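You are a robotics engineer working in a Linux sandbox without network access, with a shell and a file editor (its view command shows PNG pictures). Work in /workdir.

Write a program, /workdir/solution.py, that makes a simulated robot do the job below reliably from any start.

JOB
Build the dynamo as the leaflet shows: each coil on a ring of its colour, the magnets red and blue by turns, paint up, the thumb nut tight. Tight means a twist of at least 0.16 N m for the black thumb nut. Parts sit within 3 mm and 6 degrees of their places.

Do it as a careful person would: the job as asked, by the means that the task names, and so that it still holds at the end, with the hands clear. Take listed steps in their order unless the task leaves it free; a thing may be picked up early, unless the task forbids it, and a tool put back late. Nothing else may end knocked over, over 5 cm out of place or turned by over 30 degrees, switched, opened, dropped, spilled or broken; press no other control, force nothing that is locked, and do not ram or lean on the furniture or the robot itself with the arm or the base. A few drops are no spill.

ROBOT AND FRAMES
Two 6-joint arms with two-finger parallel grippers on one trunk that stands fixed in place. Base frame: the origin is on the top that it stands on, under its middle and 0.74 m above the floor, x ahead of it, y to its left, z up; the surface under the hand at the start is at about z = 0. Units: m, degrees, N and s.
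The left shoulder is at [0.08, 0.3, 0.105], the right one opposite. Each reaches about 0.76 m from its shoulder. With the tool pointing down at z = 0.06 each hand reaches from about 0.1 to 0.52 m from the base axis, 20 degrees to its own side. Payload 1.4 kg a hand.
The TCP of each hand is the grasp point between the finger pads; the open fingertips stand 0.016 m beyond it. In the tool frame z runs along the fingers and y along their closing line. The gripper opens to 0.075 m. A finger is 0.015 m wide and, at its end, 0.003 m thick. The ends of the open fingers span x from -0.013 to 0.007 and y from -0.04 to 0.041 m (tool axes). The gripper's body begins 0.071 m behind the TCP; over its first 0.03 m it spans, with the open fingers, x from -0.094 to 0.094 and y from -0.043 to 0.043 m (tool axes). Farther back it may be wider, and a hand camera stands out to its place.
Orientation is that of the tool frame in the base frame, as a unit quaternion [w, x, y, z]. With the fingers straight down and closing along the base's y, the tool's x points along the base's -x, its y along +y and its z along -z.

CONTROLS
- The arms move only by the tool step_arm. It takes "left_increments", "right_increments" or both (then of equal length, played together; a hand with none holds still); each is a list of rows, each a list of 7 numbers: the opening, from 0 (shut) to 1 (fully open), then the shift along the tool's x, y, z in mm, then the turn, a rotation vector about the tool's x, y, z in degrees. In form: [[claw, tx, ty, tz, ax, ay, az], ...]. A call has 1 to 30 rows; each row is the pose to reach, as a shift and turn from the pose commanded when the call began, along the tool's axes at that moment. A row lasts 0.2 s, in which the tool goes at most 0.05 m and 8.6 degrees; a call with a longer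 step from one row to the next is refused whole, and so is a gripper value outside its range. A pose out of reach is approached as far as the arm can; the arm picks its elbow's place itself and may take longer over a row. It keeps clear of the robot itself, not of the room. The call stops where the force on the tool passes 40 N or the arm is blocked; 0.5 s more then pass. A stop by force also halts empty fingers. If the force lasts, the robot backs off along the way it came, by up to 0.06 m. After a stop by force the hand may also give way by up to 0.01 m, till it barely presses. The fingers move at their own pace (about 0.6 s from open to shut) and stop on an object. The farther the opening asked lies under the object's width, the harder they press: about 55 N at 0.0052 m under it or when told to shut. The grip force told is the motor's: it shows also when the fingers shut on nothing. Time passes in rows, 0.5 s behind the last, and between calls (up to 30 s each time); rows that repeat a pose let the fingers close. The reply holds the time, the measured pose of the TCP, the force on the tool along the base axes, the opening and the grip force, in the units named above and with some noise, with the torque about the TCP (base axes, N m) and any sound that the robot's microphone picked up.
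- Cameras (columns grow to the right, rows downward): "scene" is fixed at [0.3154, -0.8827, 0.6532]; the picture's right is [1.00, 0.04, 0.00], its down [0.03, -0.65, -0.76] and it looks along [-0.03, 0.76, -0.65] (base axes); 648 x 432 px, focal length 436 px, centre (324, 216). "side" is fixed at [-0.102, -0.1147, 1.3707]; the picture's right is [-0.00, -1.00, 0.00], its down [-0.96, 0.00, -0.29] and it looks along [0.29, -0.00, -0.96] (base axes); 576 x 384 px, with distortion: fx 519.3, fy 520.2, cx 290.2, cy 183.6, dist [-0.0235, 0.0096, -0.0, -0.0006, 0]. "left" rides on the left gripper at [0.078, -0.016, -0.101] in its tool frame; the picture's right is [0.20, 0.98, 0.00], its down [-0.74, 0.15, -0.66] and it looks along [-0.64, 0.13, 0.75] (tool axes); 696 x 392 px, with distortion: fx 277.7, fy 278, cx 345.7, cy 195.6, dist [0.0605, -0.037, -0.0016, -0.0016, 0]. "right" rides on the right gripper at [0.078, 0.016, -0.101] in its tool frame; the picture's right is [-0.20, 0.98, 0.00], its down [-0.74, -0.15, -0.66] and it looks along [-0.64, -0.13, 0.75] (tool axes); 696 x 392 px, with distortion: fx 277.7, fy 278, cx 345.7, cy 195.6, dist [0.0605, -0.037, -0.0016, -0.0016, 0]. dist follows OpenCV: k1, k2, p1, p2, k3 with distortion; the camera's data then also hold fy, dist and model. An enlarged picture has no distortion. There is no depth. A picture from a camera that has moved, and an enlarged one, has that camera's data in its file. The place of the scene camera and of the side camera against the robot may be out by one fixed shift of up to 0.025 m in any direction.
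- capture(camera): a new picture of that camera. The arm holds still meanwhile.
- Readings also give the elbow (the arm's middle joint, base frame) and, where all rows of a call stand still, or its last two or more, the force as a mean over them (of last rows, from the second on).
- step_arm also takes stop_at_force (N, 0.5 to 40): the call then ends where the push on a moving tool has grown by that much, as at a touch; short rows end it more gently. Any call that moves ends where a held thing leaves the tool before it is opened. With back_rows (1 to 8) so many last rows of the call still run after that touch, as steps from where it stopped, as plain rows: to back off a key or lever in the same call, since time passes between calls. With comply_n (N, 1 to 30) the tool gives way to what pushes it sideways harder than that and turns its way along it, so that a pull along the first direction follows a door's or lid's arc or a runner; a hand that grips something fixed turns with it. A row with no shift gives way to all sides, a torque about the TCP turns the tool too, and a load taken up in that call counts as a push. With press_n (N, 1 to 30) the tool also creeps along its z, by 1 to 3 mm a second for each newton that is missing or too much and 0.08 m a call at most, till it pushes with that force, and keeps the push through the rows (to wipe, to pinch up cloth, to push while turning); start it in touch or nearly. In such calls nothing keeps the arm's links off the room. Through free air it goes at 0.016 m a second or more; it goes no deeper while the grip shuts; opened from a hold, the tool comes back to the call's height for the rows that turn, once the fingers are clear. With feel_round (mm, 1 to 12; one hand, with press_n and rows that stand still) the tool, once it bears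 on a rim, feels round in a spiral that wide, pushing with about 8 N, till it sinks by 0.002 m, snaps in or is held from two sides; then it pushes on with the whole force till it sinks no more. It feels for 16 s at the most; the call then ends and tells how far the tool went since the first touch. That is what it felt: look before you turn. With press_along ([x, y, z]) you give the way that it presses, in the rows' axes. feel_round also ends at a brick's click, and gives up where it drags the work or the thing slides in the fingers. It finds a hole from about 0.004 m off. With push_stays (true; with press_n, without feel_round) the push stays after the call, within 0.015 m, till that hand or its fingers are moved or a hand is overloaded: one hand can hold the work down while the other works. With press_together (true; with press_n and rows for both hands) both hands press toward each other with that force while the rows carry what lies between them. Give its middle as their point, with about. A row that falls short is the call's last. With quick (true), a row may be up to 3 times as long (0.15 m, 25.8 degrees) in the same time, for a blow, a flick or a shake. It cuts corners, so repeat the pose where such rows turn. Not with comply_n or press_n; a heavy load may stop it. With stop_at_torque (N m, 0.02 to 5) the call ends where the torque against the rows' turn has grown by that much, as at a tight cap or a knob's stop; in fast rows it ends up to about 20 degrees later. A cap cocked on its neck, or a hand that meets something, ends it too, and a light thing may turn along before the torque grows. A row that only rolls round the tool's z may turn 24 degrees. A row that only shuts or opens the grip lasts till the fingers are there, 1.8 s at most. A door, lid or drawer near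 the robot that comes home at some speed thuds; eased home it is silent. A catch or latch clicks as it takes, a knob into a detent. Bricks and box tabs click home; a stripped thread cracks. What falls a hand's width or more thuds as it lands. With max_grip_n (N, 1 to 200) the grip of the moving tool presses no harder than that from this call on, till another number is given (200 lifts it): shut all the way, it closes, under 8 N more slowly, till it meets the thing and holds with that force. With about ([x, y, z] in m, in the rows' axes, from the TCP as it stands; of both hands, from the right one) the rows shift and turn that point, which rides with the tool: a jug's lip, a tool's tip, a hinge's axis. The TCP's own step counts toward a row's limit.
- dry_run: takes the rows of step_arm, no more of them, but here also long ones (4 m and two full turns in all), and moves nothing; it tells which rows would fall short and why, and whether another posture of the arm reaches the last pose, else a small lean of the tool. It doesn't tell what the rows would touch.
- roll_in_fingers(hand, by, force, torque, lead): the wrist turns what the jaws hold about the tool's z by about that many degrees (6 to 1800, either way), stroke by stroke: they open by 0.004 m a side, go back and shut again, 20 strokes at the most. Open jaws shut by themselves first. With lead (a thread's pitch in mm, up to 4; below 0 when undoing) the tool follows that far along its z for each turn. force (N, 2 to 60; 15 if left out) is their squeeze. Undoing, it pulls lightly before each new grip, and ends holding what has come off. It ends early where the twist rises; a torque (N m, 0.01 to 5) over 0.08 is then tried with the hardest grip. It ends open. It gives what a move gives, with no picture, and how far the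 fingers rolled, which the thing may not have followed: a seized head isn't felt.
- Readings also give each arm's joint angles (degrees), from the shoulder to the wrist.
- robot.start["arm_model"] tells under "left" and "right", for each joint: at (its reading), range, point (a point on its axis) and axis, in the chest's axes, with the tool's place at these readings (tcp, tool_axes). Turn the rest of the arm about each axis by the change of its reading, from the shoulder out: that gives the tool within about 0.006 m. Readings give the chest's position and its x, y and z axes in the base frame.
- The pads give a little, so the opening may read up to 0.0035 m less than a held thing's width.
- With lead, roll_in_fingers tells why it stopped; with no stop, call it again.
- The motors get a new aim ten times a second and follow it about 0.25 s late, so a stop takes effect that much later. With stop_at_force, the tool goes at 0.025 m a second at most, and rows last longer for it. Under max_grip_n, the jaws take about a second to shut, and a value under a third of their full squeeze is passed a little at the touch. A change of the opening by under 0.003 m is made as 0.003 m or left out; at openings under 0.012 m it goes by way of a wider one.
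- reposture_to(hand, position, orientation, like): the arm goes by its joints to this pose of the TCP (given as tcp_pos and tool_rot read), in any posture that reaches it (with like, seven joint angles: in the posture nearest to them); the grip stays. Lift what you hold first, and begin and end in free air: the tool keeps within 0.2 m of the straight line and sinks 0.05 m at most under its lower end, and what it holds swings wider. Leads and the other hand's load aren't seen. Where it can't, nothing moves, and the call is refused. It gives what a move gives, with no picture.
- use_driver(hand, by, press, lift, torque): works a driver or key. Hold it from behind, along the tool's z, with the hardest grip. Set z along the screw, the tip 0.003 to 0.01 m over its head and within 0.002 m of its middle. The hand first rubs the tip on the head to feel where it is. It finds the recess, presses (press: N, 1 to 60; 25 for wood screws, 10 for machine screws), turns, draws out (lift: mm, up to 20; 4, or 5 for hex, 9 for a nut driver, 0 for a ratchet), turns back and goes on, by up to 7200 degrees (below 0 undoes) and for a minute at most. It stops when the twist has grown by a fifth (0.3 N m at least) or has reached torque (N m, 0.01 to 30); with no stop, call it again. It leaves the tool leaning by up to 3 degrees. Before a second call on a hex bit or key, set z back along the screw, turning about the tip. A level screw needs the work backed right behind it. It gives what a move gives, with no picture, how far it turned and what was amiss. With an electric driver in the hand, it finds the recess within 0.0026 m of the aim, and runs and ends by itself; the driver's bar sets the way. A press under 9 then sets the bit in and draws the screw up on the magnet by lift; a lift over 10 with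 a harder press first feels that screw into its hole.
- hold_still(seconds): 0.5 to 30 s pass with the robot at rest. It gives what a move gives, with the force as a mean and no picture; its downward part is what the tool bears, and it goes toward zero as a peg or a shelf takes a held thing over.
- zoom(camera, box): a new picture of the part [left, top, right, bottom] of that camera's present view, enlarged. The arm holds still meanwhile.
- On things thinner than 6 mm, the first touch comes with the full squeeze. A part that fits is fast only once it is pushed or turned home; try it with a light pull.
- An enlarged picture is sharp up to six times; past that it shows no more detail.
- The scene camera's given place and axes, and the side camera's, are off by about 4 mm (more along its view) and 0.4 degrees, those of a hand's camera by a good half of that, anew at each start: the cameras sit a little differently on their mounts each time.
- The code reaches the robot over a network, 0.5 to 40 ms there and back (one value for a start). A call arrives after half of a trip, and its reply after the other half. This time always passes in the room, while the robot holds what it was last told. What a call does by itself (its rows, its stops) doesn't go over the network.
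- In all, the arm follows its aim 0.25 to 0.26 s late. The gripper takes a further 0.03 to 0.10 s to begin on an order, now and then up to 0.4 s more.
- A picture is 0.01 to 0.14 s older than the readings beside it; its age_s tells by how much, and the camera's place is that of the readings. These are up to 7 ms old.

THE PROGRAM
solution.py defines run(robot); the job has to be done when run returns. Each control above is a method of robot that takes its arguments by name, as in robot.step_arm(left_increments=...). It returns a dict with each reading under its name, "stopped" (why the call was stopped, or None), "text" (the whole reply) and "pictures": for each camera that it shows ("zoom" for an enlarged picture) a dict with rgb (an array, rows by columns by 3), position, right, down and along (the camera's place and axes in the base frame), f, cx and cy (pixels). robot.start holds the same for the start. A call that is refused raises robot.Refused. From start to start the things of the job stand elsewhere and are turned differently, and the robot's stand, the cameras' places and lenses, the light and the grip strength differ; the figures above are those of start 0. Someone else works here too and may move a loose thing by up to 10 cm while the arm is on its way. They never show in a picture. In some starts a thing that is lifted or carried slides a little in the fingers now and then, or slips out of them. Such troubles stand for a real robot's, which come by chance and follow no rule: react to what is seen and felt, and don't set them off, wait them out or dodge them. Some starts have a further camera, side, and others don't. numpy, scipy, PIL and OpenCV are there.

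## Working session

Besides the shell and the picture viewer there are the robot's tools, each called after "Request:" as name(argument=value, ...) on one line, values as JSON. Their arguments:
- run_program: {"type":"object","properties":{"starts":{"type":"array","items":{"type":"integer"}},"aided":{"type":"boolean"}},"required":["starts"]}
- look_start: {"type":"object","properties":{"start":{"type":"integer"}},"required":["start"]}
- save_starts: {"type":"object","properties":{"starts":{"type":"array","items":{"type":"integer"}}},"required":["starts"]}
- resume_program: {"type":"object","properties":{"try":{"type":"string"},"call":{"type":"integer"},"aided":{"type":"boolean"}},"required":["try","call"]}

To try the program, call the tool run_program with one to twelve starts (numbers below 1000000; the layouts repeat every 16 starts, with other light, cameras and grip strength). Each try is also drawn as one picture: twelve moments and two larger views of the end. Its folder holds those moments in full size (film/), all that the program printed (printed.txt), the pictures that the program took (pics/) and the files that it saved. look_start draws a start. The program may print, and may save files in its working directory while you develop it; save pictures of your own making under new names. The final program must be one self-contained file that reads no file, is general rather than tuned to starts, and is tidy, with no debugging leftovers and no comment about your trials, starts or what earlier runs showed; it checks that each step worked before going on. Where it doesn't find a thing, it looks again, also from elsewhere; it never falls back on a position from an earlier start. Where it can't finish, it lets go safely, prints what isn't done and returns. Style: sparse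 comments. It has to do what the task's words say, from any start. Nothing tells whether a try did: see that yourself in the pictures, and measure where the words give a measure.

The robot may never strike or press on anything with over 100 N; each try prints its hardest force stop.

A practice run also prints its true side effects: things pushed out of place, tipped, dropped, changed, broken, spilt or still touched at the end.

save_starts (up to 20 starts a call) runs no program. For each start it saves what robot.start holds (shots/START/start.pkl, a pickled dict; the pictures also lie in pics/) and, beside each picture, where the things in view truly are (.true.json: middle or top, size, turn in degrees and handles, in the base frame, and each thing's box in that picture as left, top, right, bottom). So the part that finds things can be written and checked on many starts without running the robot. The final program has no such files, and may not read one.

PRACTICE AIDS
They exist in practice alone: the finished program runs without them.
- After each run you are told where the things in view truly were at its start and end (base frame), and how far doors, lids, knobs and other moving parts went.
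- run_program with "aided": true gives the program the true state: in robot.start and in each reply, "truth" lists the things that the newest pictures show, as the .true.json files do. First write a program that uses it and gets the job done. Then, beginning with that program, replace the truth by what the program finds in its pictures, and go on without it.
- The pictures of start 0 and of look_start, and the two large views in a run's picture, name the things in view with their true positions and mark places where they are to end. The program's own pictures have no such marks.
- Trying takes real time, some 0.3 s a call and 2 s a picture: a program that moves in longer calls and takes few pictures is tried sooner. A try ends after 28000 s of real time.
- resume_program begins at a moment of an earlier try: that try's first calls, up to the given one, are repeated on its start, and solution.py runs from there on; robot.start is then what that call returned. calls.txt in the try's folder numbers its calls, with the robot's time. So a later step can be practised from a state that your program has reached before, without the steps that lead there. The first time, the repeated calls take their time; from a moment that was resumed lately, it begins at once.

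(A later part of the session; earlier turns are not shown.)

```bash
cd /workdir && cat p5_move.py p6_look.py
```

```text
# How high above a part's foot the fingertips take it, how wide it is there, how the hand may lean
# when it mounts the part, and the opening with which the fingertips can press on the part's top.
Hold = namedtuple('Hold', 'bite width leans straddle')
HOLDS = {'sleeve': Hold(9, 18, (0, 8, 16), 13), 'bearing': Hold(2.8, 30, (0, 8), 19),
         'rotor': Hold(11, 42, (0, 8, 16), 33), 'nut': Hold(4.5, 32, (0,), 19),
         **dict.fromkeys(COILS, Hold(4, 36, (0, 8, 16), 24)), **dict.fromkeys(MAGNETS, Hold(8.5, 25, (0, 8), 13))}


def grasp_at(arm, foot, hold, roll, lean):
    axes = pointing_down(bearing_of(foot - arm.base) + roll, lean)
    tilt = np.radians(lean)
    return frame(foot + UP * (hold.bite + 5 * np.cos(tilt) + 7 * abs(np.sin(tilt))) - 11 * axes[:, 2], axes)


def carrying(part, tool, goal):
    """The pose of the tool, turned as little as can be from `tool`, that brings the held part to the goal."""
    axes = between(tool[:3, :3] @ part.local[:3, 2], goal[:3, 2]) @ tool[:3, :3]
    return frame(goal[:3, 3] - axes @ part.local[:3, 3], axes)


class Mover:
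    """Plans grasps and takes the hands about, one at a time, while the other arm is parked."""

    def __init__(self, robot, bench):
        self.robot, self.bench, self.arms = robot, bench, bench.arms

    def travel(self, arm, goal):
        for other in self.arms:
            if other is not arm:
                self.park(other)
        arm.parked = False
        self.move(arm, goal)

    def park(self, arm):
        if not arm.parked:
            self.move(arm, arm.home)
            arm.parked = True

    def way_out(self, arm, stance):
        place = self.bench.beyond_robot(arm.pose_at(stance)[:3, 3])
        return np.array([bearing_of(place - arm.base), apart(place, arm.base), *stance[2:]])

    def routes(self, arm, first, last):
        """Chains of stances from the first to the last: the straight one, then detours."""
        def leg(a, b, timing=1.0, bulge=0.0):
            span = abs(b - a)
            shares = np.linspace(0, 1, int(max(span[0] / 2, span[1] / 14, span[3] / 5)) + 2)
            stances = a + (b - a) * shares[:, None]
            stances[:, 3] = a[3] + (b - a)[3] * (shares ** timing if timing > 0 else 1 - (1 - shares) ** -timing)
            stances[:, 1] += bulge * np.sin(np.pi * shares)
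            return stances

        if (abs(last - first)[[0, 1, 3]] < (6, 35, 25)).all():
            yield leg(first, last)
            return
        out, back = self.way_out(arm, first), self.way_out(arm, last)
        for timing, bulge in ((1, 0), (3, 0), (-3, 0), (1, -70), (1, 70)):
            middle = [self.way_out(arm, stance) for stance in leg(out, back, timing, bulge)]
            yield np.vstack([leg(first, out), middle, leg(back, last)])

    def move(self, arm, goal):
        """Goes to a pose, no higher than the things on the way need."""
        goal = arm.within_reach(goal)
        first, last = arm.stance(arm.tool), arm.stance(goal)
        points = np.vstack([hand_points(round(width)) for width in (arm.width, max(arm.opening, arm.width))])
        if arm.load is not None:
            points = np.vstack([points, apply(inverse(arm.tool), arm.load.outline())])
        posts = self.bench.posts(arm)
        floor = 19.0 if apart(goal[:3, 3], arm.tool[:3, 3]) > 40 else 0.0
        options = []
        for stances in self.routes(arm, first, last):
            rooms = np.array([self.bench.headroom(apply(arm.pose_at(stance), points), 10, posts, floor)
                              for stance in stances])
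            heights = stances[:, 2] + np.maximum(11 - rooms, 0)
            options.append((heights.max() + 15 * len(options), stances, heights))
            if heights.max() < max(first[2], last[2], 125) + 1:
                break
        _, stances, heights = min(options, key=lambda option: option[0])
        way = np.append(0, np.cumsum(np.linalg.norm(np.diff(stances[:, [0, 1, 3]] * (6, 1, 1), axis=0), axis=1)))
        stances[:, 2] = (np.minimum(heights, 190) - 0.7 * abs(way[:, None] - way)).max(1)
        arm.follow([arm.within_reach(arm.pose_at(stance)) for stance in stances] + [goal])
        arm.check_hold()
        if arm.stopped or np.linalg.norm(arm.tool[:3, 3] - goal[:3, 3]) > 20:
            raise Trouble(f'the {arm.name} arm did not get through')

    def grasps(self, arm, foot, part, lean, rise, near_roll=0.0):
        """The ways round for the hand to hold the part at `foot`, as cost and pose, the best first."""
        hold = HOLDS[part.kind]
        posts = self.bench.posts(arm, [part])
        points = hand_points(round(hold.width + 12))
        options = []
        for roll in range(-110, 111, 10):
            pose = grasp_at(arm, foot, hold, roll, lean)
            spare = min(arm.spare(pose), arm.spare(raised(pose, rise)))
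            if spare > 2.5:
                world = apply(raised(pose, 5), points)
                room = [cost for margin, cost in ((14, 0), (9, 1.5), (5, 4), (2, 10))
                        if self.bench.headroom(world, margin, posts) > 0]
                if room:
                    cost = room[0] + max(7 - spare, 0) / 2 + abs(roll) / 120 + abs(roll - near_roll) / 120
                    options.append((cost, pose))
        return sorted(options, key=lambda option: option[0])

    def best_grasp(self, arm, foot, part, lean, rise=20.0, near_roll=0.0):
        for cost, pose in self.grasps(arm, foot, part, lean, rise, near_roll):
            if self.clear_of_robot(arm, pose):
                return cost, pose
        return np.inf, None

    def clear_of_robot(self, arm, pose):
        """Asks the robot whether its own body is in the way of a pose near it, with some play."""
        over = arm.stance(raised(pose, 45))
        out = self.way_out(arm, over)
        if abs(out - over).max() < 1e-6:
            return True
        other = next(other for other in self.arms if other is not arm)
        back = frame(pose[:3, 3] - self.bench.beyond_robot(pose[:3, 3]))
        back[:3, 3] *= 4 / np.linalg.norm(back[:3, 3])
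        poses = [arm.tool, arm.pose_at((arm.stance(arm.tool) + out) / 2)]
        poses += [arm.pose_at(stance) for stance in np.linspace(out, over, 3)] + [pose, back @ pose]
        reply = self.robot.dry_run(**{arm.name + '_increments': arm.rows(poses),
                                      other.name + '_increments': other.rows([other.home] * len(poses))})
        return 'fall short' not in reply['text']
STATOR_NOISE = (0.5, 0.5, 0.5, 0.003, 0.003, 0.003)
ROTOR_NOISE = (1.0, 1.0, 0.7, 0.012, 0.012, np.inf)
HEIGHT_NOISE = (np.inf, np.inf, 0.8, np.inf, np.inf, np.inf)


class Looker(Mover):
    """Finds things with the hand cameras, and calibrates the arms on what it sees."""

    def __init__(self, robot):
        self.right, self.left = arms = [Arm(robot, 'right'), Arm(robot, 'left')]
        super().__init__(robot, Bench(arms))
        self.calibration = Calibration(arms)
        self.ring_votes = np.zeros((len(PEGS), len(COILS)))

    @property
    def stator(self):
        return self.bench.stator

    @property
    def builder(self):
        return min(self.arms, key=lambda arm: apart(arm.base, self.stator.place))

    def lookouts(self, arm, radius=290, shift=0):
        """Poses from which the arm's camera covers its half of the table. None goes near the left wall."""
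        for heading in np.array((-35, -8, 19, 46) if arm is self.right else (-58, -31, -4, 23)) + shift:
            pose = arm.pose_at((heading, radius, 150, 90, 0, 0))
            if pose[1, 3] < (160 if self.stator is None else max(self.stator.place[1] + 340, 160)):
                yield pose

    def survey(self):
        views = []
        for arm in self.arms:
            for pose in self.lookouts(arm):
                arm.opening = 14.0 if arm.tips_found else FULL_WIDTH
                self.travel(arm, pose)
                arm.find_fingertips()
                view = arm.look()
                views.append((arm, view))
                found = spot_stator(view)
                if found:
                    self.note_stator(arm, view, found.pose)
            arm.wood = np.median([view.wood for each, view in views if each is arm], 0)
            if self.stator is None:
                raise GiveUp('the stator was not found')
            for roll in (45, -45):
                self.look_over(arm, self.stator.place, roll)
                view = arm.look(self.stator.outline(25))
                found = spot_stator(view)
                if found:
                    self.note_stator(arm, view, found.pose)
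                    self.read_rings(view)
            views.append((arm, arm.look()))
        for arm, view in views:
            arm.aim(view)
        views = [view for _, view in views]
        self.bench.map_leaflet(views)
        self.bench.take_in(views)

    def look_over(self, arm, place, roll=0.0):
        """Takes the hand high, to where its camera has a clear view of the place."""
        heading = bearing_of(place - arm.base)
        spot = place - polar(15, heading + roll)
        spot = arm.base + polar(np.clip(apart(spot, arm.base), 230, 350), bearing_of(spot - arm.base))
        spot = self.bench.beyond_robot(spot)
        if apart(spot, place) > 60:
            roll = roll / 3
        arm.opening = FULL_WIDTH if arm.load is None else 0.0
        self.travel(arm, arm.upright(np.array([*spot[:2], 135]), roll))

    def nearer_arm(self, place):
        return min(self.arms, key=lambda arm: apart(arm.base, place) + 60 * arm.parked)

    def search(self, kind):
        """Looks for a part whose place is not known: round where it was last, then all over the table."""
        near = self.bench.last_seen.get(kind)
        if near is not None:
            arm = self.nearer_arm(near)
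            for roll in (0, 60, -60):
                self.look_over(arm, near, roll)
                self.bench.take_in([arm.look()])
                if kind not in self.bench.missing():
                    return True
        for radius, shift in ((290, 13), (360, 0), (235, 6)):
            for arm in sorted(self.arms, key=lambda arm: arm.parked):
                for pose in self.lookouts(arm, radius, shift):
                    arm.opening = 14.0
                    self.travel(arm, pose)
                    self.bench.take_in([arm.look()])
                    if kind not in self.bench.missing():
                        return True
        return False

    def note_stator(self, arm, view, pose):
        pose = self.calibration.update(arm, view, pose, STATOR_NOISE)
        if self.stator is None:
            self.bench.stator = Part('stator', np.eye(4))
        self.stator.put(self.calibration.stator_pose())
        slip = wrap(bearing_of(self.stator.pose[:3, 0]) - bearing_of(pose[:3, 0]))
        return pose @ frame(axes=about_z(60 * round(slip / 60)))

    def read_rings(self, view):
        self.ring_votes += [[likeness(view, [[Probe(colour, 18.4, PLATE_TOP, ALL, x, y)]], self.stator.pose,
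                                      np.zeros((1, 3)))[0] for colour in COILS] for x, y, _ in PEGS]

    def fit_wheel(self, arm, wheel, span, covering):
        held = arm.load
        view = arm.look(np.vstack([wheel.outline(span)] + ([] if held is None else [held.outline()])))
        if held is not None:
            arm.mask_hand(view, 0.0)
            found = fit(view, held.shape, held.pose, (1, 0.6, 0.5), (1, 1))
            if found.quality < 0.7 or np.linalg.norm((found.pose - held.pose)[:2, 3]) > 0.7:
                self.look_in_hand(arm)
            arm.mask_hand(view)
            view.cover(held.outline(1))
        solids = self.bench.solids_round(wheel, wheel.pose)
        solids += [solid for part in covering for solid in part.solids(wheel.pose)]
        found = fit(view, wheel.shape, wheel.pose, (4, 2.5, 1.5, 0.6, 0.5), (3, 1.5), solids)
        for search, within in ((locate_wheel, span), (locate, 7)):
            if found.quality < 0.88:
                found = better(found, search(view, wheel.shape, wheel.pose, within, (3, 1.5), solids))
        return view, found

    def sight(self, arm, wheel, covering=()):
        """Where the stator or the mounted rotor is, as this hand sees it now. Checks the held part too."""
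        for span in (7, 110):
            view, found = self.fit_wheel(arm, wheel, span, covering)
            if found.quality > 0.7 and found.count > 50:
                break
        else:
            raise Trouble(f'the {wheel.kind} is not where it was')
        if np.linalg.norm((found.pose - wheel.pose)[:2, 3]) > 8:
            self.calibration.release_stator(50, 20)
        if wheel is self.stator:
            return self.note_stator(arm, view, found.pose)
        drop = frame(-wheel.local[2, 3] * UP)
        pose = self.calibration.update(arm, view, found.pose @ drop, ROTOR_NOISE) @ inverse(drop)
        self.stator.put(self.calibration.stator_pose())
        wheel.put(frame(wheel.place, level(pose)[:3, :3]), wheel.on)
        return pose

    def seat_pose(self, arm, kind, seat, filled=False):
        """The seat as this hand sees it. The rotor hides its own seat, so that one is reckoned."""
        pose = seat.on.pose @ frame(seat.place)
        if kind == 'rotor':
            return pose
        return self.sight(arm, seat.on, [Part(kind, pose)] * filled) @ frame(seat.place)

    def close_look(self, arm, part):
        """Finds exactly where a loose part stands."""
        view = arm.look(part.outline(14))
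        found = find(view, part.kind, part.pose, 16, (4, 1.0), self.bench.solids_round(part, part.pose))
        if found.quality < 0.72 or not looks_like(view, part.kind, found.pose):
            self.bench.lose(part)
            raise Trouble(f'the {part.kind} is not where it was')
        part.put(level(self.calibration.update(arm, view, found.pose, HEIGHT_NOISE)))

    def look_in_hand(self, arm):
        part = arm.load
        view = arm.look(part.outline(8))
        if part.kind != 'rotor':
            arm.mask_hand(view, 0.0)
        found = Fit(part.pose)
        for tilt in (0, 12, -12, 24, -24):
            guess = arm.tool @ frame(axes=turn([0, np.radians(tilt), 0])) @ part.local
            found = better(found, find(view, part.kind, guess, 8, (2, 3)))
            if found.quality > 0.8:
                break
        if found.quality < 0.65:
            raise Trouble(f'the {part.kind} has shifted in the fingers')
        part.put(found.pose, arm)

    def see_in_seat(self, arm, kind, seat):
        """The pose of a part of this kind relative to the seat, or None if there is none near it."""
        target = self.seat_pose(arm, kind, seat, True)
        sample = Part(kind, target)
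        view = arm.look(sample.outline(8))
        if kind in MAGNETS + ('nut',):
            height = height_over(view, *(('dark', 15.5) if kind == 'nut' else (kind, 12.5)), target)
            return None if height is None else frame(UP * height)
        solids = self.bench.solids_round(sample, target)
        found = Fit(target)
        for height in (0, 6):
            found = better(found, find(view, kind, raised(target, height), 4, (4, 5), solids))
            if found.quality > 0.85:
                break
        if found.quality > 0.65 and looks_like(view, kind, found.pose):
            return inverse(target) @ found.pose
        return None
```

```bash
cd /workdir && cat p7_job.py; cat dev.py; cat build.py; cat t13.py; cat sets.py; cat lg.sh
```

```text
# Where a part belongs on another, the height at which it starts to go in, and how far above its
# place the fingers have to let it go.
Seat = namedtuple('Seat', 'on place entry short', defaults=(0.0,))
ROTOR_FOOT, NUT_FOOT = 36.0, 64.0
PITCH, SNUG, TIGHT = 1.5, 0.08, 0.25
GRIP_FORCE, PUSH_FORCE = 30.0, 14.0
HOVER, AIM = 5.0, 0.7


class Job(Looker):
    nut_tight = False

    def pick(self, arm, part, lean, near_roll):
        hold = HOLDS[part.kind]
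        rise = max(solid.top for solid in part.solids()) - part.place[2] - hold.bite + 12
        arm.opening = hold.width + 13
        for _ in range(4):
            _, grasp = self.best_grasp(arm, part.place, part, lean, near_roll=near_roll)
            if grasp is None:
                raise Trouble(f'there is no way to take the {part.kind}')
            self.travel(arm, raised(grasp, rise))
            arm.find_fingertips()
            before = part.place
            self.close_look(arm, part)
            if apart(before, part.place) < 7:
                break
        grasp = frame(part.place - before) @ grasp
        arm.follow([arm.within_reach(raised(grasp, rise - 6)), raised(grasp, 2)], 15.0, stop_at_force=22)
        if arm.stopped and arm.tool[2, 3] > grasp[2, 3] + 4:
            raise Trouble(f'the fingers met something beside the {part.kind}')
        arm.settle(grasp)
        arm.grip(0.0, GRIP_FORCE)
        if not hold.width - 4.5 < arm.width < hold.width + 1.5:
            raise Trouble(f'the fingers missed the {part.kind}')
        arm.take(part)
        self.look_in_hand(arm)

    def let_go(self, arm):
        part = arm.load
        arm.load = None
        part.put(part.pose)
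        arm.grip(HOLDS[part.kind].width + 10)
        arm.follow([arm.within_reach(raised(arm.tool, 32))], 20.0)

    def plan(self, part, seat):
        """The arm and the lean with which the part can be both taken and mounted, and the hand's pose at the seat."""
        options = []
        for lean in HOLDS[part.kind].leans:
            for arm in self.arms:
                if part.kind == 'nut' and arm is not self.builder and apart(arm.base, seat.on.place) > 395:
                    continue
                there, place = self.best_grasp(arm, apply(seat.on.pose, seat.place), part, lean,
                                               seat.entry - seat.place[2] + HOVER + 1)
                if place is not None:
                    here, _ = self.best_grasp(arm, part.place, part, lean)
                    options.append((here + there + lean / 4, arm, lean, place))
            options.sort(key=lambda option: option[0])
            if options and options[0][0] < 3 + lean / 4:
                break
        return options[0][1:] if options and options[0][0] < 14 else None

    def free_place(self, arm, part, lean):
        """A pose of the hand that sets the part down where the arm nearer to the stator takes it with ease."""
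        options = []
        for spot in self.bench.free_spots(part, [self.builder, self.builder, arm]):
            cost, down = self.best_grasp(arm, spot, part, lean)
            cost += self.best_grasp(self.builder, spot, part, 0)[0] + len(options) / 10
            options.append((cost, spot, down))
            if cost < 2:
                break
        cost, spot, down = min(options, key=lambda option: option[0], default=(np.inf, None, None))
        if cost == np.inf:
            raise GiveUp(f'there is no free place for the {part.kind}')
        return spot, down

    def set_down(self, arm, spot, down):
        part = arm.load
        self.travel(arm, raised(carrying(part, down, frame(spot)), 14))
        self.look_in_hand(arm)
        arm.follow([raised(carrying(part, down, frame(spot)), -2)], 5.0, stop_at_force=PUSH_FORCE)
        arm.check_hold()
        self.let_go(arm)
        part.put(level(part.pose, 0))

    def hand_over(self, part):
        options = []
        for lean in (0, 10, -12, 20, -22, 30, -32, 38):
            options += [(self.best_grasp(arm, part.place, part, lean)[0] + abs(lean) / 5, arm, lean)
                        for arm in self.arms]
            cost, arm, lean = min(options, key=lambda option: option[0])
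            if cost < 5:
                break
        if cost == np.inf:
            raise GiveUp(f'the {part.kind} is out of reach')
        spot, down = self.free_place(arm, part, lean)
        self.pick(arm, part, lean, arm.stance(down)[3])
        self.set_down(arm, spot, down)

    def fetch(self, kind, seat):
        """Takes a part of this kind into a hand that can mount it; gives the arm and its pose at the seat."""
        if not self.bench.loose(kind):
            self.search(kind)
        if not self.bench.loose(kind):
            raise GiveUp(f'the {kind} was not found')
        part = min(self.bench.loose(kind), key=lambda part: apart(part.place, self.stator.place))
        plan = self.plan(part, seat)
        if plan is None:
            self.hand_over(part)
            plan = self.plan(part, seat)
        if plan is None:
            raise Trouble(f'there is no way to mount the {kind}')
        arm, lean, tool = plan
        if kind == 'rotor':
            self.rehearse(arm, seat, tool)
        self.pick(arm, part, lean, arm.stance(tool)[3])
        return arm, tool

    def rehearse(self, arm, seat, tool):
        """Sights the seat with the empty hand, from where the part will be lined up."""
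        tool = arm.within_reach(raised(tool, seat.entry - seat.place[2] + HOVER))
        arm.opening = FULL_WIDTH
        self.travel(arm, tool)
        for _ in range(2):
            arm.creep(tool)
            self.sight(arm, seat.on)

    def line_up(self, arm, seat):
        """Centres the held part just over its seat; gives the seat's pose as the hand sees it."""
        part = arm.load
        height = seat.entry - seat.place[2] + HOVER
        for count in range(8):
            target = self.seat_pose(arm, part.kind, seat)
            miss = (inverse(target) @ part.pose)[:3, 3] - UP * height
            tilt = angle(target[:3, 2], part.pose[:3, 2])
            if count and np.hypot(*miss[:2]) < AIM + 0.07 * count and tilt < 1.2 and abs(miss[2]) < 3:
                break
            goal = target @ frame(UP * height + (miss * 0.15 if count else 0))
            arm.creep(carrying(part, arm.tool, goal if tilt > 0.8 else frame(goal[:3, 3], part.pose[:3, :3])))
        return target

    def insert(self, arm, seat, tool):
        part = arm.load
        over = raised(seat.on.pose @ frame(seat.place), seat.entry - seat.place[2] + HOVER + 4)
        self.travel(arm, carrying(part, tool, over))
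        self.look_in_hand(arm)
        if angle(part.pose[:3, 2], UP) > 10:
            raise Trouble(f'the {part.kind} has tilted in the fingers')
        if not any(self.push_in(arm, seat, self.line_up(arm, seat), attempt > 0) for attempt in range(3)):
            raise Trouble(f'the {part.kind} does not go in')
        if part.kind == 'nut':
            # Back and then forward on the shaft's end, so that the thread catches before the fingers open.
            centre = arm.tool[:3, 3]
            for roll in arm.roll_range(centre)[::-1]:
                arm.twist(centre, roll)

    def push_in(self, arm, seat, target, feel):
        """Lowers the held part into its seat; tells whether it went in."""
        part = arm.load
        up = target[:3, 2]

        def height():
            return (part.place - target[:3, 3]) @ up

        def over(mm):
            return frame(target[:3, 3] + up * mm - part.place) @ arm.tool

        entry = seat.entry - seat.place[2]
        arm.follow([over(height() - 1.5), over(seat.short - 3)], 5.0, stop_at_force=PUSH_FORCE)
        arm.check_hold()
        if height() > seat.short + 2 and (feel or part.kind == 'rotor'):
            arm.stay(2, press_n=8, feel_round=4, press_along=(arm.tool[:3, :3].T @ -up).tolist())
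            arm.follow([raised(arm.tool, seat.short - 3 - height())], 5.0, stop_at_force=PUSH_FORCE)
            arm.check_hold()
        if height() < max(seat.short + 2, entry - 7) and (part.kind != 'rotor' or height() < 3):
            return True
        arm.follow([raised(arm.tool, entry + HOVER + 2 - height())], 10.0)
        arm.check_hold()
        return False

    def tamp(self, arm, kind, seat):
        """Presses on a part that stands too high in its seat, with a fingertip on either side of its axis."""
        sample = Part(kind, seat.on.pose @ frame(seat.place))
        top = max(solid.top for solid in sample.solids()) - sample.place[2]
        axes = between(arm.tool[:3, 2], -UP) @ arm.tool[:3, :3]

        def pressing(target, height):
            return arm.within_reach(frame(target[:3, 3] + UP * (top + TIP + height), axes))

        arm.opening = HOLDS[kind].straddle
        height = seat.entry - seat.place[2] - top + 6 if kind in ('bearing', 'sleeve') else 14
        self.travel(arm, pressing(sample.pose, height))
        for _ in range(2):
            target = self.seat_pose(arm, kind, seat, True)
            arm.creep(pressing(target, height))
        arm.follow([pressing(target, -3)], 5.0, stop_at_force=PUSH_FORCE)
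        arm.follow([pressing(target, height + 4)], 15.0)
        arm.grip(50.0)

    def screw_down(self, arm, seat, height):
        """Runs the nut down in quick, light strokes, then tightens it slowly with a hard grip."""
        lift = UP * (TIP + 6)
        centre = apply(seat.on.pose, seat.place) + lift
        low, high = arm.roll_range(centre)
        arm.opening = 43.0
        self.travel(arm, arm.upright(centre + UP * 20, np.clip(arm.stance(arm.tool)[3], low, high)))
        to_go, snug = (height + 3) / PITCH * 360, False
        while to_go > -500:
            slow = snug or to_go <= 0
            first = min(high, 20) if slow else high
            arm.twist(np.append(centre[:2], arm.tool[2, 3]), first)
            centre = self.seat_pose(arm, 'nut', seat, True)[:3, 3] + lift
            arm.follow([arm.upright(centre, first)], 10.0, stop_at_force=PUSH_FORCE)
            arm.grip(0.0, 60 if slow else 10)
            if abs(arm.width - 31) > 3.5:
                raise Trouble('the nut is not on the shaft')
            last = max(low, first - 42) if slow else low
            arm.twist(centre, last, 1.5 if slow else 7.5, stop_at_torque=TIGHT if slow else SNUG)
            snug = any(word in (arm.stopped or '') for word in ('torque', 'twist'))
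            to_go -= max(first - arm.stance(arm.tool)[3], 20)
            arm.grip(43.0)
            if snug and slow:
                self.nut_tight = True
                break
        arm.follow([arm.within_reach(raised(arm.tool, 32))], 20.0)
        if not self.nut_tight:
            raise Trouble('the nut does not get tight')

    def seated(self, arm, kind, seat):
        """The pose of the part that sits in the seat, or None. One that sticks is pressed home."""
        play = 2 if kind == 'rotor' else 1
        for _ in range(3):
            pose = self.see_in_seat(arm, kind, seat)
            if pose is None or apart(pose[:3, 3], (0, 0)) > 3.5 * play:
                return None
            if pose[2, 3] < 2 * play and angle(pose[:3, 2], UP) < 3 and (kind != 'nut' or self.nut_tight):
                return seat.on.pose @ frame(seat.place, level(pose)[:3, :3])
            if kind == 'nut':
                self.screw_down(arm, seat, pose[2, 3])
            else:
                self.tamp(arm, kind, seat)
        return None

    def free_hand(self):
        """Lifts the working hand clear, and sets down what it still holds."""
        arm = next(arm for arm in self.arms if not arm.parked)
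        arm.stay()
        if arm.load is not None and not arm.holds():
            self.bench.lose(arm.load)
            arm.load = None
        if arm.load is None:
            arm.grip(arm.width + 12)
        arm.follow([arm.within_reach(raised(arm.tool, max(100 - arm.tool[2, 3], 15)))], 20.0)
        if arm.load is not None:
            lean = -np.degrees(np.arcsin(arm.load.local[0, 2]))
            self.set_down(arm, *self.free_place(arm, arm.load, lean))

    def mount(self, kind, seat):
        tried = False
        for attempt in range(6):
            try:
                pose = None
                if attempt:
                    self.free_hand()
                if tried:
                    arm = self.builder
                    self.look_over(arm, seat.on.place, 45 * (attempt % 3 - 1))
                    pose = self.seated(arm, kind, seat)
                if pose is None:
                    arm, tool = self.fetch(kind, seat)
                    tried, part = True, arm.load
                    self.insert(arm, seat, tool)
                    self.let_go(arm)
                    self.bench.lose(part)
                    if kind == 'rotor':
                        self.look_over(arm, seat.on.place)
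                    pose = self.seated(arm, kind, seat)
                if pose is not None:
                    return self.bench.add(kind, pose, seat.on)
            except Trouble as trouble:
                print(f'Trying again: {trouble}.')
        raise GiveUp(f'the {kind} could not be mounted')

    def build(self):
        self.survey()
        for kind in self.bench.missing():
            if kind in self.bench.missing():
                self.search(kind)
        for peg, colour in zip(*linear_sum_assignment(-np.tile(self.ring_votes, 2))):
            self.mount(COILS[colour % 3], Seat(self.stator, PEGS[peg] + UP * PLATE_TOP, PEG_TOP))
        self.mount('sleeve', Seat(self.stator, UP * PLATE_TOP, SHAFT_TOP))
        self.mount('bearing', Seat(self.stator, UP * ROTOR_FOOT, SHAFT_TOP))
        rotor = self.mount('rotor', Seat(self.stator, UP * ROTOR_FOOT, SHAFT_TOP))
        self.mount('bearing', Seat(rotor, UP * 19, SHAFT_TOP - ROTOR_FOOT, 5.0))
        for pocket, kind in zip(POCKETS, MAGNETS * 2):
            self.mount(kind, Seat(rotor, pocket + UP * DISC_TOP, POCKET_TOP))
        self.mount('nut', Seat(rotor, UP * (NUT_FOOT - ROTOR_FOOT), SHAFT_TOP - ROTOR_FOOT, 7.6))

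    def clear_hands(self):
        for _ in range(3):
            try:
                if any(arm.load is not None for arm in self.arms):
                    self.free_hand()
                for arm in self.arms:
                    self.park(arm)
                return
            except (Trouble, GiveUp) as trouble:
                print(f'While clearing the hands: {trouble}.')


def run(robot):
    job = Job(robot)
    try:
        job.build()
        print('The dynamo is built.')
    except (GiveUp, Trouble) as reason:
        print(f'Not finished: {reason}.')
    job.clear_hands()
# ---- development logger (not part of the final program)
import pickle as _pk, time as _tm, traceback as _tb
_LOG, _REC, _N = [], [], [0]
np.set_printoptions(precision=2, suppress=True, linewidth=200)
def say(*a):
    _LOG.append(f'[{_N[0]}] ' + ' '.join(str(np.round(x, 2)) if isinstance(x, (float, np.floating, np.ndarray)) else str(x) for x in a))
class _Rec:
    def __init__(s, robot):
        s._r = robot; s.start = robot.start; s.Refused = robot.Refused
    def __getattr__(s, name):
        f = getattr(s._r, name)
        def call(**kw):
            t = _tm.time()
            try: r = f(**kw)
            except s._r.Refused as e:
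                say('REFUSED', name, e); _REC.append((name, kw, str(e))); raise
            _N[0] += 1
            _REC.append((name, kw, {k: ({c: {**p, 'rgb': cv2.imencode('.webp', np.asarray(p['rgb']), [cv2.IMWRITE_WEBP_QUALITY, 101])[1]} for c, p in v.items()} if k == 'pictures' else v) for k, v in r.items()}))
            if name not in ('capture', 'zoom', 'dry_run'):
                h = kw.get('hand') or ('left' if 'left_increments' in kw else 'right'); rows = kw.get(h + '_increments') or [[0] * 7]
                say('   ', name[:4], h[0], len(rows), np.array(rows[-1]), {k: (np.round(v, 2).tolist()) for k, v in kw.items() if 'incre' not in k and k != 'hand'} or '', '->', np.array(r[h + '_tcp_pos']) * 1000, 'F', np.array(r[h + '_ft_force']), 'w', r[h + '_grip_width'] * 1000, *(('T', np.array(r[h + '_wrist_torque'])) if 'stop_at_torque' in kw or kw.get('max_grip_n') in (10, 60) else ()), 't', r['clock'], r['stopped'] or '',
                    ' | '.join(l for l in r['text'].split('\n') if l != r['stopped'] and not l.startswith(("left_", "right_", "chest", "clock", "left joints", "right joints"))))
            return r
        return call
_run = run
_print = print
def print(*a): say('PRINT', *a); _P.append(' '.join(map(str, a)).replace('Trying again: the ', '')[:28])
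_P = []
def run(robot):
    try: _run(robot if getattr(robot, 'replay', 0) is True else _Rec(robot))
    except Exception as e: _print("CRASH", repr(e)); say(_tb.format_exc())
    finally:
        _print('|'.join(_P))
        if getattr(robot, 'replay', 0) is not True:
            open('log.txt', 'w').write('\n'.join(_LOG) + '\n'); _pk.dump((robot.start, _REC), open('rec.pkl', 'wb'))
def _d(p): return f'{np.round(p[:3,3],2)} tilt {np.round(np.degrees(turn_of(between(UP,p[:3,2])))[:2],2)} yaw {bearing_of(p[:3,0]):.1f}'
def _n(x):
    if isinstance(x, Arm): return x.name
    if isinstance(x, Part): return f'{x.kind}@{np.round(x.place, 1)}'
    if isinstance(x, Seat): return f'seat({x.on.kind},{np.round(x.place)})'
    if isinstance(x, np.ndarray) and x.shape == (4, 4): return _d(x)
    if isinstance(x, Fit): return f'fit({_d(x.pose)} q {x.quality:.2f}/{x.support:.2f} n {x.count})'
    if isinstance(x, (tuple, list)): return '(' + ', '.join(_n(y) for y in x[:6]) + ')'
    if isinstance(x, (float, np.floating)): return f'{x:.2f}'
    if isinstance(x, View): return 'view'
    return str(x)
_FITS = []
def _best(n0): return [_n(max(_FITS[n0:], key=lambda x: (x[0], len(x[2].rims), x[3].quality + x[3].support))[3])] if len(_FITS) > n0 else []
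def _watch(cls, name, before=False, extra=None):
    f = getattr(cls, name, None)
    if f is None: return
    def g(self, *a, **k):
        if before: say('>>', name, *map(_n, a))
        n0 = len(_FITS)
        try: r = f(self, *a, **k)
        except (Trouble, GiveUp) as e:
            if not hasattr(e, 'said'): say('!!', name, type(e).__name__, e, *(_best(n0) if not before else ()))
            e.said = 1; raise
        if not before or r is not None or extra: say('<<', name, *([] if before else map(_n, a)), *(('=', _n(r)) if r is not None else ()), *(_best(n0) if not before else ()), *(extra(self, *a) if extra else ()))
        return r
    setattr(cls, name, g)
_fit = fit
def fit(view, shape, pose, reaches, slack=(8.0, 5.0), solids=()):
    r = _fit(view, shape, pose, reaches, slack, solids)
    _FITS.append((_N[0], view if _KEEP else None, shape, r, pose, solids, view.blind.copy() if _KEEP else None)); return r
_KEEP = False
for _x in 'mount pick hand_over push_in screw_down tighten free_hand rescue search set_down inspect tamp hunt right_up'.split(): _watch(Job, _x, True)
_watch(Job, 'survey', True, lambda s: ['\n  '.join(_n(p) + f' {p.doubt:.1f}' for p in s.bench.parts), 'missing', s.bench.missing(), s.bench.front[::8], [np.degrees(a.offsets) for a in s.arms], s.stator.place, [a.tips_found for a in s.arms]])
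_sight = Job.sight
def _sight2(s, a, w, *r):
    n0 = len(_FITS)
    try: p = _sight(s, a, w, *r)
    except Trouble as e: say('!! sight', e, *_best(n0)); e.said = 1; raise
    f = max([x[3] for x in _FITS[n0:] if x[2] is w.shape], key=lambda f: f.quality)
    say('<< sight', w.kind, _d(p), f'q {f.quality:.2f} n {f.count} moved', np.linalg.norm((f.pose - p)[:3, 3]), *(['held', _d(inverse(p) @ a.load.pose)[:-9]] if a.load else [])); return p
Job.sight = _sight2
_watch(Job, 'close_look'); _watch(Job, 'see_in_seat'); _watch(Job, 'plan')
_watch(Job, 'look_in_hand', False, lambda s, a, *r: ['local', a.load.local[:3, 3], np.degrees(a.load.local[:2, 2])] if a.load else [])
import sys,glob
parts=[open(f).read().strip('\n') for f in sorted(glob.glob('p[0-9]_*.py'))]
base='\n\n\n'.join(parts)+'\n'
open('V.py','w').write(base)
open('solution.py','w').write(base+''.join('\n\n'+open(f).read() for f in sys.argv[1:]))
from V import *; import sets; from lm import montage
ims=[];tags=[]
for tag,S,L,views in sets.surveys():
    B=Bench([]); B.stator=Part('stator',frame(S)); B.map_leaflet(views)
    cells=np.stack([*np.meshgrid(MAP_X,MAP_Y),np.zeros((len(MAP_Y),len(MAP_X)))],-1); free,paper,seen=np.zeros((3,*cells.shape[:2]),np.uint8)
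    for view in views:
        rows,cols,shown=view.lookup(view.project(cells)); shown&=np.linalg.norm(cells-view.eye,axis=-1)<2.2*view.eye[2]; seen|=shown
        free|=cv2.morphologyEx((shown&view.mask('wood')[rows,cols]).astype(np.uint8),cv2.MORPH_OPEN,np.ones((3,3))); paper|=shown&view.mask('paper')[rows,cols]
    im=np.zeros((*free.shape,3),np.uint8); im[seen>0]=70; im[paper>0]=255; im[free>0]=(170,120,60); im[(free&paper)>0]=(220,190,150)
    Z=3; im=cv2.resize(im,None,fx=Z,fy=Z,interpolation=cv2.INTER_NEAREST); px=lambda x,y:(int(((x-MAP_X[0])/8+.5)*Z),int(((y-MAP_Y[0])/8+.5)*Z))
    for y,f in zip(MAP_Y,B.front): cv2.circle(im,px(f,y),1,(255,0,0),-1)
    if L and abs(L[0]['yaw']+90)<5:
        x,y,_=np.array(L[0]['centre'])*1000; cv2.rectangle(im,px(x-96,y-210),px(x+96,y+210),(0,200,255),1)
    ims.append(im); tags.append(tag[2:]); print(tag,S.round(),L and (L[0]['centre'],L[0]['yaw']))
montage(ims,'v/a.png',9,1,tags)
import pickle,glob,numpy as np,V,cv2,rec
def cases(kinds=None,pat='*'):
    for f in sorted(glob.glob(f'sets/{pat}.pkl')):
        R=None
        for c in pickle.load(open(f,'rb')):
            if kinds and c['kind'] not in kinds: continue
            if 'rgb' not in c:
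                R=R or rec.load(c['run'])[1]; c['rgb']=rec.pic(R[c['call']-1][2])['rgb']; c['blind']=np.unpackbits(c['blind']).reshape(c['rgb'].shape[:2])
            v=V.View(dict(rgb=c.pop('rgb'),right=[1,0,0],down=[0,1,0],along=[0,0,1],position=[0,0,0],f=1,cx=0,cy=0),c['wood'])
            v.pose,v.focal,v.centre,v.lens,v.blind=c['pose'],c['focal'],c['centre'],c['lens'],c.pop('blind')
            yield dict(c,view=v,solids=[V.Solid(*s) for s in c['solids']])
def surveys(pat='*'):
    for f in sorted(glob.glob(f'sets/survey/{pat}.pk')):
        d=pickle.load(open(f,'rb')); vs=[]
        for c in d['views']:
            v=V.View(dict(rgb=c['rgb'],right=[1,0,0],down=[0,1,0],along=[0,0,1],position=[0,0,0],f=1,cx=0,cy=0),c['wood'])
            v.pose,v.focal,v.centre,v.lens,v.blind=c['pose'],c['focal'],c['centre'],c['lens'],c['blind']; vs.append(v)
        yield f.split('/')[-1][:-3],d['stator'],d['leaf'],vs
#!/bin/bash
# lg.sh run from to [pattern]
awk -F'[][]' -v a=${2:-0} -v b=${3:-99999} '/^\[/{n=$2} n>=a && n<=b' runs/$1/log.txt | sed 's/right joints allow.*//; s/left joints allow.*//; s/  */ /g; s/\[ /[/g' | grep -E "${4:-.}" | grep -vE '^ *(File|~|\^)' | cut -c1-${W:-210}
```

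```bash
cd /workdir && python3 build.py && ls runs | tail -14 && W=220 ./lg.sh 013_start4 0 60 '<<|>>|!!|PRINT|@' | head -60
```

```text
012_start6
012_start7
013_start1
013_start19
013_start2
013_start27
013_start28
013_start29
013_start30
013_start4
013_start5
013_start7
013_start8
013_start9
[0] >> survey
[31] << survey yellow@[237.9 362.6 0. ] 0.9
 yellow@[335.7 310. 0. ] 1.0
 green@[187.9 125.7 0. ] 0.9
 green@[421.4 369.8 0. ] 1.1
 white@[465.1 166.4 0. ] 0.8
 white@[255. 262.6 0. ] 0.9
 sleeve@[156. 395.9 0. ] 1.1
 bearing@[457.2 20.9 0. ] 1.4
 rotor@[399.5 -115.6 0. ] 0.9
 red@[144.5 1.5 0. ] 0.9
 red@[195.9 -103.7 0. ] 1.3
 blue@[283.5 -171.1 0. ] 0.7
 blue@[235.9 -271.9 0. ] 1.0
 nut@[301.4 -368. 0. ] 0.8 missing ['bearing'] [400. 400. 704. 704. 2000. 720. 720. 720. 720. 552. 544. 544. 544. 544. 544. 544. 712. 2000. 2000. 2000. 2000. 2000. 2000.] [array([-2.9 , 0.36, -0.32, 1.98, 0.99, 0.71]), a
[31] >> search bearing
[50] << search = True
[50] >> mount green seat(stator,[54. 0. 12.])
[50] << plan green@[188.9 130.3 0. ] seat(stator,[54. 0. 12.]) = (left, 0, [370.78 78.92 32. ] tilt [0. 0.] yaw 144.6)
[50] >> pick left green@[188.9 130.3 0. ] 0 0.00
[53] << close_look left green@[185.7 126.3 1.8] fit([187.4 124.02 3.08] tilt [0.08 -0.03] yaw -0.0 q 1.00/1.00 n 149)
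[57] << look_in_hand left fit([185.4 125.74 1.72] tilt [-0.16 -0.18] yaw 0.1 q 0.99/0.98 n 166) local [-0.4 -0.08 20.56] [-0.21 -0.1 ]
[59] << look_in_hand left fit([371.9 79.33 39.36] tilt [-1.63 -2.8 ] yaw 18.0 q 0.99/0.98 n 162) local [-1.09 -0.05 24.02] [2.76 -0.15]
[60] << sight stator [314.6 81.84 -0.03] tilt [0. -0.23] yaw -0.9 q 1.00 n 284 moved 0.42 held [57.67 -1.21 39.12] tilt [-1.63 -2.5 ]
```

```bash
cd /workdir && W=220 ./lg.sh 013_start4 235 999 | head -120; cat lay.py; cat tr.py
```

```text
[235] step r 7 [1. 1.45 0.52 -2.22 -0.47 0.06 -0.07] -> [298.5 99.6 106.5] F [3. 4.3 2.9] w 75.0 t 289.8 
[236] << sight stator [312.97 82.42 0.17] tilt [0.06 -0.09] yaw -1.0 q 0.99 n 313 moved 0.24
[236] >> pick right rotor@[390.9 -129.3 0. ] 0 -110.00
[237] step r 8 [0.73 -219.23 -68.57 43.47 -1.02 -0.86 29.05] -> [386.2 -110.3 57.6] F [2.7 0.6 0.2] w 55.1 t 292.2 
[238] << close_look right rotor@[394.9 -115.7 -0.1] fit([394.82 -115.76 -0.1 ] tilt [-0.58 0.02] yaw 36.3 q 0.98/0.98 n 679)
[239] step r 1 [0.73 12.33 6.04 2.03 0.49 0.2 -2.18] -> [390.1 -98.4 57.8] F [-4.4 -1.9 -1.5] w 55.1 t 293.2 
[240] << close_look right rotor@[394.2 -114.2 -0.4] fit([393.96 -114.33 -0.64] tilt [-0.52 0.15] yaw 36.6 q 0.97/0.97 n 694)
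[241] step r 4 [0.73 2.16 -1.37 27.3 0.31 -0.26 -0.07] {'stop_at_force': 22} -> [388.7 -94.7 30.8] F [1.9 0.8 1.2] w 55.1 t 295.1 
[242] step r 1 [0.73 -0.8 0.06 1.68 -0. -0. -0. ] -> [388.6 -95.2 28.8] F [-0.7 0.2 1.7] w 55.1 t 295.9 
[243] step r 1 [0. 0. 0. 0. 0. 0. 0.] {'max_grip_n': 30.0} -> [388.5 -94.8 28. ] F [-0.4 -0.4 0.2] w 40.8 t 297.2 
[244] << look_in_hand right fit([394.03 -114.44 -0.24] tilt [-0.53 0.05] yaw 36.6 q 0.96/0.96 n 616) local [-1.12 0.25 26.34] [0.51 -0.07]
[245] step r 9 [0. 211.68 -44.46 -79.62 0.64 1.25 -27.32] -> [298.3 100.1 111.1] F [-3.5 -3.7 -3.3] w 40.5 t 299.8 
[246] << look_in_hand right fit([314.52 83.15 81.08] tilt [1.65 1.45] yaw 66.4 q 0.95/0.95 n 604) local [-0.93 0.16 27.4 ] [-1.93 0.06]
[247] step r 7 [0. 1.59 -1.5 2.97 -0.1 -2.16 0.01] -> [294.6 98. 104.9] F [3.6 4.1 -0.5] w 40.5 t 301.9 
[248] step r 7 [0. 0.61 2.58 -2.7 -0. -0. -0. ] -> [295.8 100.7 109.4] F [2.2 2.5 0.4] w 40.5 t 303.9 
[248] >> push_in right seat(stator,[0. 0. 36.]) [313.17 82.71 36. ] tilt [0. 0.] yaw -1.0 False
[249] step r 12 [0. -0.26 -1.05 46.6 -0. -0. -0. ] {'stop_at_force': 14.0} -> [295.8 100.4 66.8] F [2.1 3.7 6.8] w 40.5 t 306.8 
[249] << push_in = True
[250] step r 1 [0.69 0. 0. 0. 0. 0. 0. ] -> [295.8 100.6 64.6] F [0.1 0.9 0.9] w 52.4 t 307.8 
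[251] step r 4 [0.69 -0.12 0.83 -32.02 0. 0. 0. ] -> [297.1 101.6 97.1] F [-3.2 -4.6 -1.5] w 52.4 t 309.1 
[252] step r 17 [1. -37.73 -102.59 -40.92 -1.23 1.49 -109.87] -> [241.7 6.2 132.1] F [2.1 2.1 1.4] w 75.0 t 313.1 
[253] << see_in_seat right rotor seat(stator,[0. 0. 36.]) = [-0.73 0.05 1.45] tilt [0.18 -0.11] yaw -22.5 fit([312.43 82.78 37.45] tilt [0.18 -0.12] yaw -23.5 q 0.93/0.93 n 733)
[253] << mount = rotor@[313.2 82.7 36. ]
[253] >> mount bearing seat(rotor,[0. 0. 19.])
[253] << plan bearing@[313.3 -368.5 -0. ] seat(rotor,[0. 0. 19.]) = (right, 0, [313.17 82.71 73.8 ] tilt [0. 0.] yaw 126.5)
[253] >> pick right bearing@[313.3 -368.5 -0. ] 0 -110.00
[254] step r 13 [0.57 274.27 -254.77 86.47 1.89 -1.08 60.92] -> [324.5 -356.7 36.5] F [-0.6 -0.7 0.3] w 42.0 t 316.7 
[255] !! close_look Trouble the bearing is not where it was fit([311.8 -363.59 0.32] tilt [-0.47 0.15] yaw 0.0 q 0.21/0.21 n 110)
[255] PRINT Trying again: the bearing is not where it was.
[255] >> free_hand
[256] step r 1 [0.57 0. 0. 0. 0. 0. 0. ] -> [324.5 -356.6 36.5] F [-0.5 -0.6 1.2] w 42.0 t 317.7 
[257] step r 1 [0.72 0. 0. 0. 0. 0. 0. ] -> [324. -356.7 36.2] F [0. -1.5 1.6] w 54.1 t 318.6 
[258] step r 6 [0.72 -1.92 0.63 -62.38 -0. 0. 0. ] -> [324.4 -356.5 96.9] F [-0.4 0.4 -1.9] w 54.1 t 320.4 
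[258] >> search bearing
[259] step r 4 [1. 16.26 2.71 -37.13 0.04 -0.34 10.53] -> [307.9 -353.8 134.3] F [3.1 -0.7 1.5] w 75.0 t 321.7 
[261] step r 10 [1. -6.84 -12.57 0.86 -0.18 0.33 -56.76] -> [311.4 -368.1 134.4] F [0.9 0.3 0.2] w 75.0 t 324.7 
[263] step r 18 [1. -21.61 14.17 0.36 0.44 -0.44 113.56] -> [315.9 -342.1 133.7] F [2.8 -1.3 0.8] w 75.0 t 329.4 
[265] step r 21 [0.19 -59.03 2.48 -14.85 -0.41 -0.15 -139.3 ] -> [340.1 -395.9 149.3] F [-0.2 0.7 -0.4] w 15.1 t 335.0 
[267] step r 6 [0.19 -133.93 34.06 2.11 -0.59 -0.73 -28.19] -> [350.5 -259. 148.7] F [-1.1 -0.4 0.1] w 15.1 t 337.6 
[269] step r 6 [0.19 -135.15 27.33 1.22 -0.54 -0.9 -26.47] -> [303.9 -131.4 149.4] F [-0.8 -1.4 -0.5] w 15.1 t 340.7 
[271] step r 6 [0.19 -136.78 31.88 2.15 -0.73 -0.78 -27.07] -> [199. -38. 149.2] F [-0.6 -0.5 -0.7] w 15.1 t 344.0 
[273] step r 12 [0.19 155.11 80.37 -5.29 1.28 0.94 80.64] -> [299.2 -179.7 149.6] F [0.3 -0.8 -0.7] w 15.1 t 348.1 
[274] step r 12 [0.19 151.62 -46.08 -3.54 1.41 -0.02 80.9 ] -> [296. -338.1 148.6] F [1.8 0. 0.9] w 15.1 t 351.1 
[275] step l 8 [0.19 22.87 -196.29 4.02 -1.24 -0.82 -44.91] -> [253.4 109. 150.2] F [3. -2.2 0.6] w 15.6 t 353.3 
[277] step l 6 [0.19 -124.25 32.63 1.1 0.22 1.19 -27.62] -> [321.6 218.8 149.5] F [-2. 1. -1.9] w 15.6 t 356.4 
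[279] step l 6 [0.19 -122.84 32.33 1.29 0.3 1.55 -26.54] -> [331.6 344.3 147.1] F [-3. -1.6 -1.4] w 15.6 t 359.1 
[281] step l 12 [0.19 319.48 129.88 9.18 1.29 -2.18 67.22] -> [243.9 12.7 149.7] F [-0.4 0.1 0.3] w 15.6 t 362.3 
[283] step l 7 [0.19 -155.5 40.99 -1.07 -0.2 0.07 -27.49] -> [356.8 125.6 149.9] F [2.5 0.2 1. ] w 15.6 t 365.6 
[285] step l 7 [0.19 -156.28 41.99 0.75 0.31 0.63 -26.71] -> [403.8 279.6 149.8] F [-3.3 -0.5 -1.8] w 15.6 t 369.7 
[287] step l 14 [0.19 -14.81 124.31 1.36 -1.46 1.66 86.26] -> [283.6 306.4 148.5] F [2.9 -0.3 1. ] w 15.6 t 373.3 
[288] step r 11 [0.19 -96.73 -143.49 0.24 0.42 -0.1 -67.07] -> [368.8 -495.7 148.4] F [-4.1 1.1 -2.9] w 15.1 t 376.3 
[290] step r 7 [0.19 -168.38 38.94 1.26 -0.59 -0.62 -27.51] -> [425.5 -332.2 150. ] F [-3. -0.9 -3. ] w 15.1 t 379.2 
[292] step r 7 [0.19 -166.54 38.89 2.61 -0.58 -0.67 -27.02] -> [399.4 -162.2 149.6] F [-2.4 -1.1 -2.1] w 15.1 t 381.9 
[293] << search = True
[339] << plan bearing@[97.1 -224.6 0. ] seat(rotor,[0. 0. 19.])
[339] >> hand_over bearing@[97.1 -224.6 0. ]
[501] !! hand_over GiveUp the bearing is out of reach
[501] PRINT Not finished: the bearing is out of reach.
[502] step r 19 [0.19 123.04 161.78 -6.59 1.84 0.55 121.07] -> [296.5 -337.4 149.5] F [2.3 -0.2 1.3] w 15.1 t 395.5 
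import json,glob,pickle,numpy as np
for s in range(16):
    T={}
    for f in glob.glob(f'shots/{s}/pics/*.true.json'):
        for t in json.load(open(f))['things']:
            T[(t['name'],tuple(t['centre']))]=t
    st=pickle.load(open(f'shots/{s}/start.pkl','rb'))
    print(s,len(T),list(st['pictures']),st['left_tcp_pos'],st['right_tcp_pos'],st['chest position'],st['pictures']['scene']['position'],st['pictures']['scene']['f'],st['pictures']['scene']['rgb'].shape, st['pictures'].get('side',{}).get('position'))
    print('   ',' | '.join(f"{k[0]} {k[1][0]:.3f},{k[1][1]:.3f}"+(f" t{t['tilt']}" if t['tilt'] else '')+(f" yaw{t['yaw']}" if 'stator' in k[0] else '') for k,t in sorted(T.items())))
    print('   ',set((t['name'][-6:],tuple(t['size'])) for t in T.values()))
# tr.py run name-substring : true pose of a thing whenever it changes
import rec,sys,numpy as np
st,R=rec.load(sys.argv[1]); last={}
def things(r):
    t=r.get('truth') or []
    return t['things'] if isinstance(t,dict) else t
for i,(n,k,r) in enumerate([(0,0,st)]+R):
    if isinstance(r,str): continue
    lo,hi=(int(sys.argv[3]),int(sys.argv[4])) if len(sys.argv)>3 else (0,1e9)
    if not lo<=i<=hi: continue
    for t in things(r):
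        if sys.argv[2] in t['name']:
            key=(t['name'],tuple(t['centre']),t.get('tilt'),t.get('yaw'))
            if key not in last: print(i,t['name'],np.round(np.array(t['centre'])*1000),'yaw',t.get('yaw'),'tilt',t.get('tilt'),t['size'] if len(last)==0 else ''); last[key]=1
```

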